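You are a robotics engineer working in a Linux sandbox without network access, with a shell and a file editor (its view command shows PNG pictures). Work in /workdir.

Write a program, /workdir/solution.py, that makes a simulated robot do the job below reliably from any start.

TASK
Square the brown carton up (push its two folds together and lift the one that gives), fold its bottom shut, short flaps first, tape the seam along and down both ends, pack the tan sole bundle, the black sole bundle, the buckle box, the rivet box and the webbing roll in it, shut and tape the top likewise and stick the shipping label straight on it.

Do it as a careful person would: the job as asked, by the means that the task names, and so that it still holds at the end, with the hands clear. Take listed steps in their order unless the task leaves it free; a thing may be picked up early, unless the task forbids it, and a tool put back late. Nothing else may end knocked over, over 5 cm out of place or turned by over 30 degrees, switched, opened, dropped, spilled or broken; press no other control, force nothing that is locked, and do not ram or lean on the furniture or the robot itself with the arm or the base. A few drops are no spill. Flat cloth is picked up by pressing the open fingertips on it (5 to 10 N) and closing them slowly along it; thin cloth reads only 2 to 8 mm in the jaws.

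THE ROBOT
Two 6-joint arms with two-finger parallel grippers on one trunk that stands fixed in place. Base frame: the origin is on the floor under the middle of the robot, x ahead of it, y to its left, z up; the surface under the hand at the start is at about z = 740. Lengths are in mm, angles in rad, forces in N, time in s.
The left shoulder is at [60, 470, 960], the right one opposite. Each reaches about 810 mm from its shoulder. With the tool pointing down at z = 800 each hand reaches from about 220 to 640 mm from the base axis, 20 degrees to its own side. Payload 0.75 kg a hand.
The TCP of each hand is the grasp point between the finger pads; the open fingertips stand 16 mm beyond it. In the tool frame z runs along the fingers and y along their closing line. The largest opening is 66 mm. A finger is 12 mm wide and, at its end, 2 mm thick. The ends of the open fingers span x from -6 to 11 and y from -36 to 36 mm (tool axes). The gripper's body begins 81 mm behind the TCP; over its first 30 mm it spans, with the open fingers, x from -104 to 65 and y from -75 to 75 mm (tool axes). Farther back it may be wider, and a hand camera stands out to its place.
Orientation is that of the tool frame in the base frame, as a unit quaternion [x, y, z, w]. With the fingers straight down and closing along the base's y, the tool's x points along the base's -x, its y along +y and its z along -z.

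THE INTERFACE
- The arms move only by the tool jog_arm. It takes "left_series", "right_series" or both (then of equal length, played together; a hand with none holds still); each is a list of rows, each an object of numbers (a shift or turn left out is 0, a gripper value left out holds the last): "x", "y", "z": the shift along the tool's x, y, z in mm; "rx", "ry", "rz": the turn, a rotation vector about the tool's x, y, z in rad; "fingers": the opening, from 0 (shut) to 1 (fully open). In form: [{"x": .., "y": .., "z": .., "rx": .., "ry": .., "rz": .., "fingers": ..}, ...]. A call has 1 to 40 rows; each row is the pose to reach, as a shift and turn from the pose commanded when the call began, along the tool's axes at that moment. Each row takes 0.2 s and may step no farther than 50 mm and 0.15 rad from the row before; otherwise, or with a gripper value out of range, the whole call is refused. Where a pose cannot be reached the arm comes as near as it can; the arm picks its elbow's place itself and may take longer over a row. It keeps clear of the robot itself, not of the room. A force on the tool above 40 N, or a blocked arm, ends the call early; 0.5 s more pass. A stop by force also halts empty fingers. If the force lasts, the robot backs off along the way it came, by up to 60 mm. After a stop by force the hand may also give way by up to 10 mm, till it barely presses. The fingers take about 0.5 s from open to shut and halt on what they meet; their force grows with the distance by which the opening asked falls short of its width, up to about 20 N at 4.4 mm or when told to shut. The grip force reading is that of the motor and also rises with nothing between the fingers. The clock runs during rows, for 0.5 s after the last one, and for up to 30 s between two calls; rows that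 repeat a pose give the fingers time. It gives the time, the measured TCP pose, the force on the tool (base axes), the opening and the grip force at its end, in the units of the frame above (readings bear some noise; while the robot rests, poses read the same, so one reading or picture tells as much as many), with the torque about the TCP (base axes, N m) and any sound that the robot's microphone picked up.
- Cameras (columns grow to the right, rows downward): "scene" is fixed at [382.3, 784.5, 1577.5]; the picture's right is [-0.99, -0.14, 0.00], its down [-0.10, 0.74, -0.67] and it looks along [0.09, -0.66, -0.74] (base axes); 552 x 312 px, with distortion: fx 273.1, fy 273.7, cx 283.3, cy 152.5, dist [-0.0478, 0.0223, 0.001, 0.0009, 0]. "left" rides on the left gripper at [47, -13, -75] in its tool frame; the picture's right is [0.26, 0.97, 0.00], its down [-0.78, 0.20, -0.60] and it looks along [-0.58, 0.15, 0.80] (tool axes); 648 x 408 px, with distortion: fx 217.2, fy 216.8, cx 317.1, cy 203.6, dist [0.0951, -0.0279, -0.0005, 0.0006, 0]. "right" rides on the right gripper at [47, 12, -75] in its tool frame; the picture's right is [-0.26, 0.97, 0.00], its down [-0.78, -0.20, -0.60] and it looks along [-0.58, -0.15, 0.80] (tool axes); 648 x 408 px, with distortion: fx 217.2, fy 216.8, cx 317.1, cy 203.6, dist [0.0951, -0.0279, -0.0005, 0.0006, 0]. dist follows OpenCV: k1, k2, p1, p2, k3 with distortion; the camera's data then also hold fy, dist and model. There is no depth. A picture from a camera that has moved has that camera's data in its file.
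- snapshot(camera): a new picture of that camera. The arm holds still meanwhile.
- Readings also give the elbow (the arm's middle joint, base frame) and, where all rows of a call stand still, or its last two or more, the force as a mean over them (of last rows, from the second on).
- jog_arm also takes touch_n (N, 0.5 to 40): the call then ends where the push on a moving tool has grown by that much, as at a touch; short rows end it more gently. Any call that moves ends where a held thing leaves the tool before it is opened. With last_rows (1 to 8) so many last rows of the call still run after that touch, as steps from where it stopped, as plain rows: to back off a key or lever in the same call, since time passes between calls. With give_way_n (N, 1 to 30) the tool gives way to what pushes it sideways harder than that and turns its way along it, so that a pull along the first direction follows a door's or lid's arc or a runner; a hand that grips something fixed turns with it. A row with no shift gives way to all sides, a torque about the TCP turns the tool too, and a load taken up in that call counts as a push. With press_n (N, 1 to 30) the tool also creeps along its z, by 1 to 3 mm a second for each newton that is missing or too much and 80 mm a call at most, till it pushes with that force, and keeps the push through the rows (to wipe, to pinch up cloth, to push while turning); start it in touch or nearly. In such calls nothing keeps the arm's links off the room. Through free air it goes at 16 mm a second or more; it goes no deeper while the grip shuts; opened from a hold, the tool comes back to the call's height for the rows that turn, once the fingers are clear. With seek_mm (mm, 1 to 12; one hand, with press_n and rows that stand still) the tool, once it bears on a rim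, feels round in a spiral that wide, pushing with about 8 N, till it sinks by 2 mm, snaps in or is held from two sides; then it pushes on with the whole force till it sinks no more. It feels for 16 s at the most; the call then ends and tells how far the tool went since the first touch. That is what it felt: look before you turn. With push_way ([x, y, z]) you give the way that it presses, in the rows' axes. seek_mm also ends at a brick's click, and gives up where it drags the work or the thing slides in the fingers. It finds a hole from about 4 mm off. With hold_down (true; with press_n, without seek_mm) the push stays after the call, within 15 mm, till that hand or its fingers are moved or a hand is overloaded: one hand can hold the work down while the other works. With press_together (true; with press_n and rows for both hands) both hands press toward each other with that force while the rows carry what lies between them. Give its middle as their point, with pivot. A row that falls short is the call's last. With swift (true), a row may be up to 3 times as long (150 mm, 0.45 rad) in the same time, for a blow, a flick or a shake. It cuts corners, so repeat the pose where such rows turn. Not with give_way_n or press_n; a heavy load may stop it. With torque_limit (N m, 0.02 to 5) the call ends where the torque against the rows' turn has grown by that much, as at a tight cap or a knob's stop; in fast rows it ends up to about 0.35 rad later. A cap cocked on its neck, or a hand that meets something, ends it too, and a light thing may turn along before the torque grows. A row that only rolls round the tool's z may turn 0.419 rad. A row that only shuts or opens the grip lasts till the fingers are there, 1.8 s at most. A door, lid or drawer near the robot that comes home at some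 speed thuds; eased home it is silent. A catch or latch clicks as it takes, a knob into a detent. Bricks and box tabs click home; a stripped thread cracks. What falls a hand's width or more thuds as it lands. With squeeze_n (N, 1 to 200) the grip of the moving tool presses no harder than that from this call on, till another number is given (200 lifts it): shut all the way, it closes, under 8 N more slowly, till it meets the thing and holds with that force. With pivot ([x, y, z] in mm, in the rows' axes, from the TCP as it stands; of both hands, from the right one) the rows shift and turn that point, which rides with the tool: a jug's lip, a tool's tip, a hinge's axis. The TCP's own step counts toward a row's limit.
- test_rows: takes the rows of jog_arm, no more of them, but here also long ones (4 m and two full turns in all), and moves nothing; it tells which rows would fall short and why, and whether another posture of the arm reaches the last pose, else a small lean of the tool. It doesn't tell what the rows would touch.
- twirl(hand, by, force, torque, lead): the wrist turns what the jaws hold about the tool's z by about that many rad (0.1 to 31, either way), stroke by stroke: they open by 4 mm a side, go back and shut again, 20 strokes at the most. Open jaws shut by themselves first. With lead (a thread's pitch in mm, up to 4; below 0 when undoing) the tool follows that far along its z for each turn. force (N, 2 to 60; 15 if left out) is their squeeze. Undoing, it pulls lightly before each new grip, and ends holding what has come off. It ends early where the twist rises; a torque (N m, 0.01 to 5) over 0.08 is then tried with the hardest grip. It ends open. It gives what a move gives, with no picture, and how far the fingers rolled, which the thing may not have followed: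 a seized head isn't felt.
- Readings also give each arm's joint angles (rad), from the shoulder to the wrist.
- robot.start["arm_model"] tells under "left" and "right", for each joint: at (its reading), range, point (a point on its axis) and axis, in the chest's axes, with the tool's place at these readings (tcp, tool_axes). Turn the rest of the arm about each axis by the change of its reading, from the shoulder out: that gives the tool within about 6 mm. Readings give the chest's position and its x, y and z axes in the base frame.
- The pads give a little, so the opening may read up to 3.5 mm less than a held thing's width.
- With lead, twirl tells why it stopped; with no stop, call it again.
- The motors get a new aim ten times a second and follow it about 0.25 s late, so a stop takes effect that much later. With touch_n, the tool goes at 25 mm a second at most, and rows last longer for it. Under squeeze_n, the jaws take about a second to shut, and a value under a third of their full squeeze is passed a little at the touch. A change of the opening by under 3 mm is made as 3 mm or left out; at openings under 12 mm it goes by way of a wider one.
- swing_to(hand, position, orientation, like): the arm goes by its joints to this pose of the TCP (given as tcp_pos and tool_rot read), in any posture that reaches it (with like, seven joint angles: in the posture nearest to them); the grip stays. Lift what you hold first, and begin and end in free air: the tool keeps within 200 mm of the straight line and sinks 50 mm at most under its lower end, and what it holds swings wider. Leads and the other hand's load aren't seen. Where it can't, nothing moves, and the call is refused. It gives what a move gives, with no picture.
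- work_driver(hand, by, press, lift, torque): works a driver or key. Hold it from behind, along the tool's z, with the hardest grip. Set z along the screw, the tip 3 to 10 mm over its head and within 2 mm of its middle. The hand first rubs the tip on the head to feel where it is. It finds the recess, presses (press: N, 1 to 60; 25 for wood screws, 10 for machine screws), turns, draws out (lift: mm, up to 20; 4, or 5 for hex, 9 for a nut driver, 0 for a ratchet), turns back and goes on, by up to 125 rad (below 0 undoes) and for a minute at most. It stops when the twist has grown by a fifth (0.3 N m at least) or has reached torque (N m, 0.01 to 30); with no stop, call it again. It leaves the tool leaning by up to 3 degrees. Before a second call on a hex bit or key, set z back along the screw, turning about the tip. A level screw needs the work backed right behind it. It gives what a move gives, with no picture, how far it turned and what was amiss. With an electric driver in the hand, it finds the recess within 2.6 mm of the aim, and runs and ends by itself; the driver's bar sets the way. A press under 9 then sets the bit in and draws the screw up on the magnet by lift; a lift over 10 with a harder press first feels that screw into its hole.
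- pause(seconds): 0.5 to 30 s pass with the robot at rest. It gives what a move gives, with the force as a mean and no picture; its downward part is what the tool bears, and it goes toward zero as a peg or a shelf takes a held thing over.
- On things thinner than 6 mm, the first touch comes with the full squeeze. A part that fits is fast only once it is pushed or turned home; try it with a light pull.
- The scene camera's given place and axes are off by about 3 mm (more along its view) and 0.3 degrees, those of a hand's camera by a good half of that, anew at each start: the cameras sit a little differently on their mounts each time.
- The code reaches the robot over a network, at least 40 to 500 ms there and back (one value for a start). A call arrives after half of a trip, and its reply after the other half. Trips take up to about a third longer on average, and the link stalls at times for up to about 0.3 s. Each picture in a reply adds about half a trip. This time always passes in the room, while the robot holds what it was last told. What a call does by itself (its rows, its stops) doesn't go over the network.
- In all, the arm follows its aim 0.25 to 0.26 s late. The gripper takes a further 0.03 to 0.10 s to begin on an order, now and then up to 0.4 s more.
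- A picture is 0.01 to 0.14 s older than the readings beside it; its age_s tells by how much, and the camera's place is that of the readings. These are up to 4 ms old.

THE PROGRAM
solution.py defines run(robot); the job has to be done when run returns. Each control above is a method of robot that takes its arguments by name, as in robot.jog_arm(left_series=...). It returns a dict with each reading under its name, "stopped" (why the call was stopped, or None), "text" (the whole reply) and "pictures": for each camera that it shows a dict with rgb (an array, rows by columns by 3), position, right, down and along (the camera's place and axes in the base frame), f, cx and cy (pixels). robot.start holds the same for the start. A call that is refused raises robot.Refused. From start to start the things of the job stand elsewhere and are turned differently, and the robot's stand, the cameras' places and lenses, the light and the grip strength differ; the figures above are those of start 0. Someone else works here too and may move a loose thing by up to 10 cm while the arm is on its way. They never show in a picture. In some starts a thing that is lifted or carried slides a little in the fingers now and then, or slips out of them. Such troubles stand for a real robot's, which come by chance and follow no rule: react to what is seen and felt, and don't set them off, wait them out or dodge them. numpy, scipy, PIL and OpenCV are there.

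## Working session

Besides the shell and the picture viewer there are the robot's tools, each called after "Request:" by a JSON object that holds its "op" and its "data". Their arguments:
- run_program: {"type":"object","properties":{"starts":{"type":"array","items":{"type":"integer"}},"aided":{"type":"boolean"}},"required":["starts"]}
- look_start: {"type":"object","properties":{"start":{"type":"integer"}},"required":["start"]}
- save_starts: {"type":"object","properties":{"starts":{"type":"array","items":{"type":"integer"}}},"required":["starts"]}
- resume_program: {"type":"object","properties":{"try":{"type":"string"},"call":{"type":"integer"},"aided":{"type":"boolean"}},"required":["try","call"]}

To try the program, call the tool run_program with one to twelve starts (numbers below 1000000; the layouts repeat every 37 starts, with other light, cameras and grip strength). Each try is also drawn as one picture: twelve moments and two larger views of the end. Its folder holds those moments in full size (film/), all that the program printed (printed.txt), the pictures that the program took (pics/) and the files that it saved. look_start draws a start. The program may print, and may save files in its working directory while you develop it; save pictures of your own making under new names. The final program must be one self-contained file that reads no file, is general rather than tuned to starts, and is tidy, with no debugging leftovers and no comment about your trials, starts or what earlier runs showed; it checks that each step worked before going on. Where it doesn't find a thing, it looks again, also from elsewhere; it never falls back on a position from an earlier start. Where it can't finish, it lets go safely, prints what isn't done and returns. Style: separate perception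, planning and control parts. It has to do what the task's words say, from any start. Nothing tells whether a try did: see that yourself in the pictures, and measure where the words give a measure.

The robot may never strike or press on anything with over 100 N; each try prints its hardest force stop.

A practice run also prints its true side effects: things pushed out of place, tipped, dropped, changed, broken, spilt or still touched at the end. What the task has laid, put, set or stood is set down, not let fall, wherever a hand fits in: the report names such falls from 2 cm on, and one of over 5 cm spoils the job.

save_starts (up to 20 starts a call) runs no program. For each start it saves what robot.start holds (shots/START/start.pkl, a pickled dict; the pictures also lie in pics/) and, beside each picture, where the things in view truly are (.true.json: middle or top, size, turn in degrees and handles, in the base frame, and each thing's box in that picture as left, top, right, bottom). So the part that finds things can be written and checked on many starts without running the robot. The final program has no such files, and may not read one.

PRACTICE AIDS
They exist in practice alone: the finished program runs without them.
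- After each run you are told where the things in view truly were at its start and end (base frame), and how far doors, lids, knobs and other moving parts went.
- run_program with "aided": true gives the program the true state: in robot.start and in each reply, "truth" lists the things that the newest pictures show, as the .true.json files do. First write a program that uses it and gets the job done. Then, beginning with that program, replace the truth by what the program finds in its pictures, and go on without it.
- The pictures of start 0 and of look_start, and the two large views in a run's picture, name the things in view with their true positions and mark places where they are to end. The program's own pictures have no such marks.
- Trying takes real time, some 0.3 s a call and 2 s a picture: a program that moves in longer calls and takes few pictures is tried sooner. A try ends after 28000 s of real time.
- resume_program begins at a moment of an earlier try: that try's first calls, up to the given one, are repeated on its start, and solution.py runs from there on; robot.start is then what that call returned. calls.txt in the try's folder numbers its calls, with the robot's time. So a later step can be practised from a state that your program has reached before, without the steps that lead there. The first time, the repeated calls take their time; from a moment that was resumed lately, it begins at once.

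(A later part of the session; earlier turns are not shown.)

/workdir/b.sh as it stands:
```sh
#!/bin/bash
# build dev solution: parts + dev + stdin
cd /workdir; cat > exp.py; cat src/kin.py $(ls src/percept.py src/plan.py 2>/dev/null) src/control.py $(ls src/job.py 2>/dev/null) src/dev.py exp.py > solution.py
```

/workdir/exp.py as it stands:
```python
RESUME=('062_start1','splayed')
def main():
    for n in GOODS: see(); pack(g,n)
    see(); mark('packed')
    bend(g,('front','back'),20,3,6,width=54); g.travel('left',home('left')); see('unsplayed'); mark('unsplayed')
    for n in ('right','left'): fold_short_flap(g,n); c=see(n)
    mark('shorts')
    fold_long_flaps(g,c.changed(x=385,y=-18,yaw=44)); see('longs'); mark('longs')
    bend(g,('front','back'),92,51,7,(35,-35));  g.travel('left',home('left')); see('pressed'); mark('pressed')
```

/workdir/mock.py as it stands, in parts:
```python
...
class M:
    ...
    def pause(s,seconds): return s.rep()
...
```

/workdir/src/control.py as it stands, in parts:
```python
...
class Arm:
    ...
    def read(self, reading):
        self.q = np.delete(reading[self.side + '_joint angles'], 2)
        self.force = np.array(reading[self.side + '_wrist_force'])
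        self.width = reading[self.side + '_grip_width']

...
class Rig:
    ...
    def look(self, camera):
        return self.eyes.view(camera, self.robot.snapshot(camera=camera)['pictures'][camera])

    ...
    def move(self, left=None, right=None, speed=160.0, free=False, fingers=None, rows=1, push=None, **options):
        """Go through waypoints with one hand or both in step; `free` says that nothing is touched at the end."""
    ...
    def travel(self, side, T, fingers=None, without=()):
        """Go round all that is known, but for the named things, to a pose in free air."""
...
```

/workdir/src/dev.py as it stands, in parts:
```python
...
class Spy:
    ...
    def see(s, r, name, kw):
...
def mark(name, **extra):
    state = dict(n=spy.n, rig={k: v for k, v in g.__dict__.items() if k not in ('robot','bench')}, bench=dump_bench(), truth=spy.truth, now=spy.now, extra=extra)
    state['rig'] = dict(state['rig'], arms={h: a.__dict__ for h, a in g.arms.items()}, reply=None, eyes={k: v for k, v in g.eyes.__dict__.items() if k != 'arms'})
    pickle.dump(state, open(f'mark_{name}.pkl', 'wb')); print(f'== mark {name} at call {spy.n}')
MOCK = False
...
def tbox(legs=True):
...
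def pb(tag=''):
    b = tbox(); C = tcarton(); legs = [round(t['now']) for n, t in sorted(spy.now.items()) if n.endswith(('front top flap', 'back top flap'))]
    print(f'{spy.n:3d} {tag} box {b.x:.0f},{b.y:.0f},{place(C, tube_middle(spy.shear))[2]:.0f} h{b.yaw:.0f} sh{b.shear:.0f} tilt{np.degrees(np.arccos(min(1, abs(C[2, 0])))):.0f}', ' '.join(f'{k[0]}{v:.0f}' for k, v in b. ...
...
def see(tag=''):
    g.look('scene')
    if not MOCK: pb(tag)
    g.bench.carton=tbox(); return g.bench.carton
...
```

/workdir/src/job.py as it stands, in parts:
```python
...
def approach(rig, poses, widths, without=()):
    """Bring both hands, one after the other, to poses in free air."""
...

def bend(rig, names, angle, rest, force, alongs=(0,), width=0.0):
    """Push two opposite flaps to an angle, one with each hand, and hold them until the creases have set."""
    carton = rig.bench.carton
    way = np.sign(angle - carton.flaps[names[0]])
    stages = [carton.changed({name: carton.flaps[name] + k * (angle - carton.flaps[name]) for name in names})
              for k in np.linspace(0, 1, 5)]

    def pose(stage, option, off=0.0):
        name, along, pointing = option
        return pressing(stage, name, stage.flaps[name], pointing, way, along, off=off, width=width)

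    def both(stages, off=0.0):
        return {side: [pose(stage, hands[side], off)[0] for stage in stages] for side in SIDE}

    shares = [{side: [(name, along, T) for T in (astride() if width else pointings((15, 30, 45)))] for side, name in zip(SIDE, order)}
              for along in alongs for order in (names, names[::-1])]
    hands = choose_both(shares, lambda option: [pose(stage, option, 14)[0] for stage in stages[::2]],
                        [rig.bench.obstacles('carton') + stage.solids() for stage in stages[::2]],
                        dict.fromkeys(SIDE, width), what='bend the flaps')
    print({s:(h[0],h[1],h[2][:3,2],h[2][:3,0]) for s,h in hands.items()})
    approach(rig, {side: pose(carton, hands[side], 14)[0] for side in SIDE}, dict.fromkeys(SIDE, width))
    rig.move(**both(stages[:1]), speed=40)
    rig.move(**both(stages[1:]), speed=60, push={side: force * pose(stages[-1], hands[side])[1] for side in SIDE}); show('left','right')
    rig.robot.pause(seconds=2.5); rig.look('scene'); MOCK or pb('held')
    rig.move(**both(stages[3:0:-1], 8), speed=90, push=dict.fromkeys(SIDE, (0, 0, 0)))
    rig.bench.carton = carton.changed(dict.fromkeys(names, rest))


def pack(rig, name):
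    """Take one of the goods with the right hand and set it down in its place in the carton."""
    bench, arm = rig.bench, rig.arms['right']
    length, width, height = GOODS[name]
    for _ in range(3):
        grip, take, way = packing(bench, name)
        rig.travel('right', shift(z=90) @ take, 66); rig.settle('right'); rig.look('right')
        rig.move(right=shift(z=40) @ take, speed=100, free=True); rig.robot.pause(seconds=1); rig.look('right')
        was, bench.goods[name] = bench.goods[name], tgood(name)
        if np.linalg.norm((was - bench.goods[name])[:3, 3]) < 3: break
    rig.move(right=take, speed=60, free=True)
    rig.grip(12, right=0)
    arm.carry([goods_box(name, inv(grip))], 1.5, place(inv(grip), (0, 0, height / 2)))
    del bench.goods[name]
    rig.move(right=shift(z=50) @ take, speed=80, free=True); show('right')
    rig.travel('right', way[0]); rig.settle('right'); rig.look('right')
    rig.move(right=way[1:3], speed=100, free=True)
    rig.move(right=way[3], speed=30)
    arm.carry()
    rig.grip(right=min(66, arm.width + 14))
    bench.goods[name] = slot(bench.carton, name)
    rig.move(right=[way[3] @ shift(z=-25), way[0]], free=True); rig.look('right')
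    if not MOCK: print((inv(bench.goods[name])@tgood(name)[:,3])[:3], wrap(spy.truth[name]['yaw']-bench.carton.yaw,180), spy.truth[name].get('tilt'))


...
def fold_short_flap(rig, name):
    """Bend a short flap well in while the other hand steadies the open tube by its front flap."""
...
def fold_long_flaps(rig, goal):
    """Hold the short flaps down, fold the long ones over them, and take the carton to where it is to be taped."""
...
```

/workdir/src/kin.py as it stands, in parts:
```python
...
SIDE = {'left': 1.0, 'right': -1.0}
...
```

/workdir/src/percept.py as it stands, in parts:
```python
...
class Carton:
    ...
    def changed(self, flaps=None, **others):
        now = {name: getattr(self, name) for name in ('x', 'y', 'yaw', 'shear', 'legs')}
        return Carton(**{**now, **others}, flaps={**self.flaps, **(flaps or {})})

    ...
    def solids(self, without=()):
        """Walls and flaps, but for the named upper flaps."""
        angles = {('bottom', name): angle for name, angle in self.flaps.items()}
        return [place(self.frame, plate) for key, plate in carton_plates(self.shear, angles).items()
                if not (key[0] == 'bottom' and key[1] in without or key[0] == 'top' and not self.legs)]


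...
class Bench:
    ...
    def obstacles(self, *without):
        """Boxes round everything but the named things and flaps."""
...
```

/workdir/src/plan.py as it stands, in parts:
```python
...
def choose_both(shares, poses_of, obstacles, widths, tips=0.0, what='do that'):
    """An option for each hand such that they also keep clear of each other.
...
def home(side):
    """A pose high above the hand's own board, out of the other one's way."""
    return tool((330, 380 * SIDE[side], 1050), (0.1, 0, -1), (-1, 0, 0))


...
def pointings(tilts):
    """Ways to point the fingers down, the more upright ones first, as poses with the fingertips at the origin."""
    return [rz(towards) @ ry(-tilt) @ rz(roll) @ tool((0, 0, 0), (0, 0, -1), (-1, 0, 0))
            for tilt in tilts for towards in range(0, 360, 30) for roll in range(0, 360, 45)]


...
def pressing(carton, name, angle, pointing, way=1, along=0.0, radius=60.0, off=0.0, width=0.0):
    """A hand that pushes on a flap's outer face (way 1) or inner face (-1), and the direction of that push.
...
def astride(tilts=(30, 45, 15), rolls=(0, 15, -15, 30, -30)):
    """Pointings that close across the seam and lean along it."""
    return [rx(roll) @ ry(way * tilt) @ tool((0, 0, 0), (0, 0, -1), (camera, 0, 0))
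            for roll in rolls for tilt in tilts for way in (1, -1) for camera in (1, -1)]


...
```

Request:
{"op": "resume_program", "data": {"try": "runs/062_start1", "call": 323, "aided": true}}

```text
start 1: the program ran to its end; ended at 906 s after 182 calls; force stops 3, the hardest at 43 N; side effects: carton left top is still touched; picture: runs/064_start1/film.png
truly, at the start (base frame, mm): tan sole bundle middle [405.0, -250.0, 768.0], turned -87.0 degrees; brown carton inside top [395.0, 100.0, 823.0], turned -90.0 degrees; black sole bundle middle [405.0, -340.0, 768.0], turned -87.0 degrees; buckle box middle [560.0, -242.0, 767.0], turned -94.0 degrees; rivet box middle [560.0, -320.0, 765.0], turned -94.0 degrees; webbing roll middle [545.0, -403.0, 761.0], turned -90.0 degrees; shipping label middle [525.0, 460.0, 824.0], turned -90.0 degrees; brown carton right bottom flap middle [353.0, -90.0, 745.0], turned to -0.0 degrees (shut 90.0, open 0.0); brown carton back bottom flap middle [349.0, -60.0, 751.0], turned to 0.0 degrees (shut 90.0, open 0.0); brown carton back wall middle [440.0, -60.0, 751.0], turned to 178.0 degrees (shut 90.0, open 0.0); sample board middle [470.0, -325.0, 744.0], turned -90.0 degrees; brown carton left bottom flap middle [353.0, 130.0, 748.0], turned to 0.0 degrees (shut 90.0, open 0.0); brown carton front bottom flap middle [349.0, 100.0, 742.0], turned to 0.0 degrees (shut 90.0, open 0.0); brown carton back top flap middle [531.0, -60.0, 751.0], turned to 0.0 degrees (shut 90.0, open 0.0); brown carton left wall middle [440.0, 130.0, 748.0], turned to 2.0 degrees (shut 90.0, open 0.0); brown carton left top flap middle [527.0, 130.0, 748.0], turned to 0.0 degrees (shut 90.0, open 0.0)
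truly, at the end (base frame, mm): brown carton middle [508.0, -89.0, 792.0], turned -94.0 degrees; tan sole bundle middle [432.0, -2.0, 766.0], turned -94.0 degrees; brown carton inside top [426.0, -83.0, 748.0], turned -94.0 degrees; black sole bundle middle [425.0, -147.0, 766.0], turned -98.0 degrees; buckle box middle [464.0, -86.0, 761.0], turned -93.0 degrees; rivet box middle [385.0, -74.0, 760.0], turned -92.0 degrees; webbing roll middle [450.0, -86.0, 792.0], turned -94.0 degrees; shipping label middle [525.0, 460.0, 824.0], turned -90.0 degrees; brown carton left top flap middle [433.0, 25.0, 880.0], turned to 2.3 degrees (shut 90.0, open 0.0); brown carton back top flap middle [346.0, -82.0, 884.0], turned to 2.1 degrees (shut 90.0, open 0.0); brown carton right top flap middle [419.0, -196.0, 880.0], turned to 1.4 degrees (shut 90.0, open 0.0); brown carton left wall middle [433.0, 26.0, 792.0], turned to 88.4 degrees (shut 90.0, open 0.0); brown carton front top flap middle [505.0, -88.0, 884.0], turned to 3.8 degrees (shut 90.0, open 0.0); brown carton back wall middle [344.0, -82.0, 792.0], turned to 91.6 degrees (shut 90.0, open 0.0); brown carton left bottom flap middle [431.0, -14.0, 745.0], turned to 89.7 degrees (shut 90.0, open 0.0); brown carton right wall middle [419.0, -197.0, 792.0], turned to 88.4 degrees (shut 90.0, open 0.0)
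truly, parts that move: brown carton right bottom flap turns from 90 (shut) to 0 (open) degrees: -0 at the start, -0 to 89.9 on the way, 89.7 at the end; brown carton back bottom flap turns from 90 (shut) to 0 (open) degrees: 0 at the start, 0 to 90.2 on the way, 90 at the end; brown carton back wall turns from 90 (shut) to 0 (open) degrees: 178 at the start, 91.5 to 178 on the way, 91.6 at the end; brown carton left bottom flap turns from 90 (shut) to 0 (open) degrees: 0 at the start, 0 to 89.9 on the way, 89.7 at the end; brown carton front bottom flap turns from 90 (shut) to 0 (open) degrees: 0 at the start, 0 to 90.2 on the way, 90.1 at the end; brown carton back top flap turns from 90 (shut) to 0 (open) degrees: 0 at the start, -40.8 to 28.5 on the way, 2.1 at the end; brown carton left wall turns from 90 (shut) to 0 (open) degrees: 2 at the start, 2 to 88.5 on the way, 88.4 at the end; brown carton left top flap turns from 90 (shut) to 0 (open) degrees: 0 at the start, 0 to 2.3 on the way, 2.3 at the end
4] lag[0 1 0] F[ 0  0 -3] w34
[3.1 5.3 0. ] -0.5052375017826307 0
376  box 375,-50,793 h94 sh92 tilt0 f-41 l-0 b-40 r0 legs [-41, -40]
buckle box (0, 15, 0, 0, 0) 1.0
386  r tip[ 558 -241  816] lag[-2  1 -6] F[ 0  0 -3] w47
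[ 3.4  0.6 -3. ] -0.4644118471878187 0
397  box 375,-50,793 h95 sh92 tilt0 f-41 l-0 b-40 r0 legs [-41, -40]
rivet box (0, -7, 0, 0, 0) 1.0
408  r tip[ 559 -321  812] lag[-1 -1 -6] F[ 0  0 -4] w41
[ 3.5 -1.4 -3. ] 0.4299361169580038 0
419  box 375,-50,793 h95 sh92 tilt0 f-41 l-0 b-40 r0 legs [-41, -40]
webbing roll (0, 0, 0, 0, 0) 1.0
432  r tip[ 545 -403  808] lag[ 0  0 -3] F[ 0  0 -4] w53
[ 2.6 -1.3 -3.5] -0.560339099049969 0
443  box 375,-49,793 h95 sh92 tilt0 f-41 l-0 b-40 r0 legs [-41, -40]
== mark packed at call 443
bend the flaps comfort 1.0
{'left': ('front', 0, array([-0.5, -0.2, -0.8]), array([ 0.9, -0.1, -0.5])), 'right': ('back', 0, array([ 0.7,  0.2, -0.7]), array([ 0.7, -0.2,  0.7]))}
449  l tip[342 -59 908] lag[ 4  4 -4] F[-6  5  1] w54 r tip[410 -44 902] lag[-2 -3 -8] F[ 9  4 -2] w54
451 held box 370,-49,793 h99 sh92 tilt0 f28 l-0 b21 r0 legs [28, 21]
454 unsplayed box 371,-49,793 h99 sh92 tilt0 f5 l-0 b4 r0 legs [5, 4]
== mark unsplayed at call 454
(15, 18)
   !!467 stops so far: 1, the hardest at 41 N / stopped in row 10 (right hand): the force on the tool passed its limit at 41 N (the readings are from after the stop); the commanded pose is now the measured one
469  l tip[299   9 891] lag[15 13 -1] F[-2 10  4] w3 r tip[ 379 -159  830] lag[ 39 -36  17] F[  5 -16  17] w0
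470 held box 390,-29,793 h104 sh92 tilt0 f4 l-0 b4 r2 legs [4, 4]
474 right box 379,-6,793 h93 sh92 tilt0 f3 l0 b4 r2 legs [3, 4]
(15, 18)
   !!489 stops so far: 2, the hardest at 42 N / stopped in row 10 (left hand): the force on the tool passed its limit at 42 N (the readings are from after the stop); the commanded pose is now the measured one
   !!490 stops so far: 3, the hardest at 43 N / stopped in row 7 (left hand): the force on the tool passed its limit at 43 N (the readings are from after the stop); the commanded pose is now the measured one
491  l tip[366  76 879] lag[0 0 0] F[ 2 -1  2] w0 r tip[ 337 -100  894] lag[ 35 -29   1] F[-2 -3  3] w3
492 held box 419,-42,793 h87 sh92 tilt0 f2 l2 b4 r2 legs [2, 4]
496 left box 419,-54,793 h93 sh92 tilt0 f2 l2 b4 r2 legs [2, 4]
== mark shorts at call 496
wedge right (24.0, 0, -1)
TROUBLE the left hand has missed the flap [1617] fold_long_flaps(g,c.changed(x=385,y=-18,yaw=44)); see('longs'); mark('longs')
```

```bash
cd /workdir
python3 - <<'E'
s=open('src/job.py').read()
a=s.index("def bend("); b=s.index("def pack(")
s=s[:a]+'''def bend(rig, names, angles, rest, force, alongs=(0,), width=0.0):
    """Push two opposite flaps, one with each hand, to some angles in turn; they are expected to come to rest at `rest`."""
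    carton = rig.bench.carton
    strokes = list(zip([carton.flaps] + [dict.fromkeys(names, angle) for angle in angles], angles))

    def stroke(start, end, shares):
        way = np.sign(end - start[names[0]])
        return [(carton.changed({name: start[name] + k * (end - start[name]) for name in names}), way) for k in shares]

    def pose(stage, option, off=0.0):
        (bent, way), (name, along, pointing) = stage, option
        return pressing(bent, name, bent.flaps[name], pointing, way, along, off=off, width=width)

    def both(stages, off=0.0):
        return {side: [pose(stage, hands[side], off)[0] for stage in stages] for side in SIDE}

    checked = [stage for start, end in strokes for stage in stroke(start, end, (0, 0.5, 1))]
    shares = [{side: [(name, along, T) for T in (astride() if width else pointings((15, 30, 45)))] for side, name in zip(SIDE, order)}
              for along in alongs for order in (names, names[::-1])]
    hands = choose_both(shares, lambda option: [pose(stage, option, 14)[0] for stage in checked],
                        [rig.bench.obstacles('carton') + bent.solids() for bent, _ in checked],
                        dict.fromkeys(SIDE, width), what='bend the flaps')
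    approach(rig, {side: pose(checked[0], hands[side], 14)[0] for side in SIDE}, dict.fromkeys(SIDE, width))
    for start, end in strokes:
        stages = stroke(start, end, np.linspace(0, 1, 5))
        rig.move(**both(stages[:1]), speed=40, push=dict.fromkeys(SIDE, (0, 0, 0)))
        rig.move(**both(stages[1:]), speed=60, push={side: force * pose(stages[-1], hands[side])[1] for side in SIDE})
        rig.robot.pause(seconds=2.5); rig.look('scene'); MOCK or pb('held')
    rig.move(**both(stroke(dict.fromkeys(names, end), rest, (0.5, 1))[:0] + [(bent, stages[0][1]) for bent, _ in stroke(dict.fromkeys(names, end), rest, (0.5, 1))], 10), speed=90, push=dict.fromkeys(SIDE, (0, 0, 0)))
    rig.bench.carton = carton.changed(dict.fromkeys(names, rest))


'''+s[b:]
open('src/job.py','w').write(s)
E
./b.sh <<'E'
RESUME=('064_start1','packed')
def main():
    see()
    for a,r in ((-10,-35),(2,-25),(10,-15)):
        bend(g,('front','back'),(a,),r,4,width=54); g.look('scene'); MOCK or pb('rest'); MOCK or g.bench.__setattr__('carton',tbox())
    bend(g,('front','back'),(20,-15),-3,4,width=54); g.travel('left',home('left')); see('unsplayed'); mark('unsplayed')
    for n in ('right','left'): fold_short_flap(g,n); c=see(n)
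    mark('shorts')
    fold_long_flaps(g,c.changed(x=385,y=-18,yaw=44)); see('longs'); mark('longs')
    bend(g,('front','back'),(92,),51,7,(35,-35));  g.travel('left',home('left')); see('pressed'); mark('pressed')
E
python3 mock.py 1 2>&1| grep -i -E -A3 "trouble|row|error|comfort"
```

```text
bend the flaps comfort 1.0
bend the flaps comfort 1.0
bend the flaps comfort 1.0
bend the flaps comfort 0.58
== mark unsplayed at call 484
(15, 18)
494  l tip[286   2 893] lag[0 0 0] F[0 0 0] w0 r tip[ 339 -121  813] lag[0 0 0] F[0 0 0] w0
--
bend the flaps comfort 0.83
== mark pressed at call 555
```

```bash
cd /workdir && ls && wc -l src/*.py && cat exp.py && cat b.sh rb.sh
```

```text
K.py
an1.py
an2.py
an3.py
an4.py
b.sh
cal1.py
cal2.py
colors.py
design.py
exp.py
jl.py
lay.py
lg.py
lib0.py
mock.py
mont.py
pics
plot.py
rb.sh
runs
shots
solution.py
src
start0
t1.py
t2.py
t3.py
t4.py
truthutil.py
v
vlib.py
  227 src/control.py
  131 src/dev.py
   94 src/dev0.py
  273 src/job.py
  179 src/kin.py
  486 src/percept.py
  317 src/plan.py
 1707 total
RESUME=('064_start1','packed')
def main():
    see()
    for a,r in ((-10,-35),(2,-25),(10,-15)):
        bend(g,('front','back'),(a,),r,4,width=54); g.look('scene'); MOCK or pb('rest'); MOCK or g.bench.__setattr__('carton',tbox())
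    bend(g,('front','back'),(20,-15),-3,4,width=54); g.travel('left',home('left')); see('unsplayed'); mark('unsplayed')
    for n in ('right','left'): fold_short_flap(g,n); c=see(n)
    mark('shorts')
    fold_long_flaps(g,c.changed(x=385,y=-18,yaw=44)); see('longs'); mark('longs')
    bend(g,('front','back'),(92,),51,7,(35,-35));  g.travel('left',home('left')); see('pressed'); mark('pressed')
#!/bin/bash
# build dev solution: parts + dev + stdin
cd /workdir; cat > exp.py; cat src/kin.py $(ls src/percept.py src/plan.py 2>/dev/null) src/control.py $(ls src/job.py 2>/dev/null) src/dev.py exp.py > solution.py
#!/bin/bash
cd /workdir; cat src/kin.py src/percept.py src/plan.py src/control.py src/job.py src/dev.py exp.py > solution.py
```

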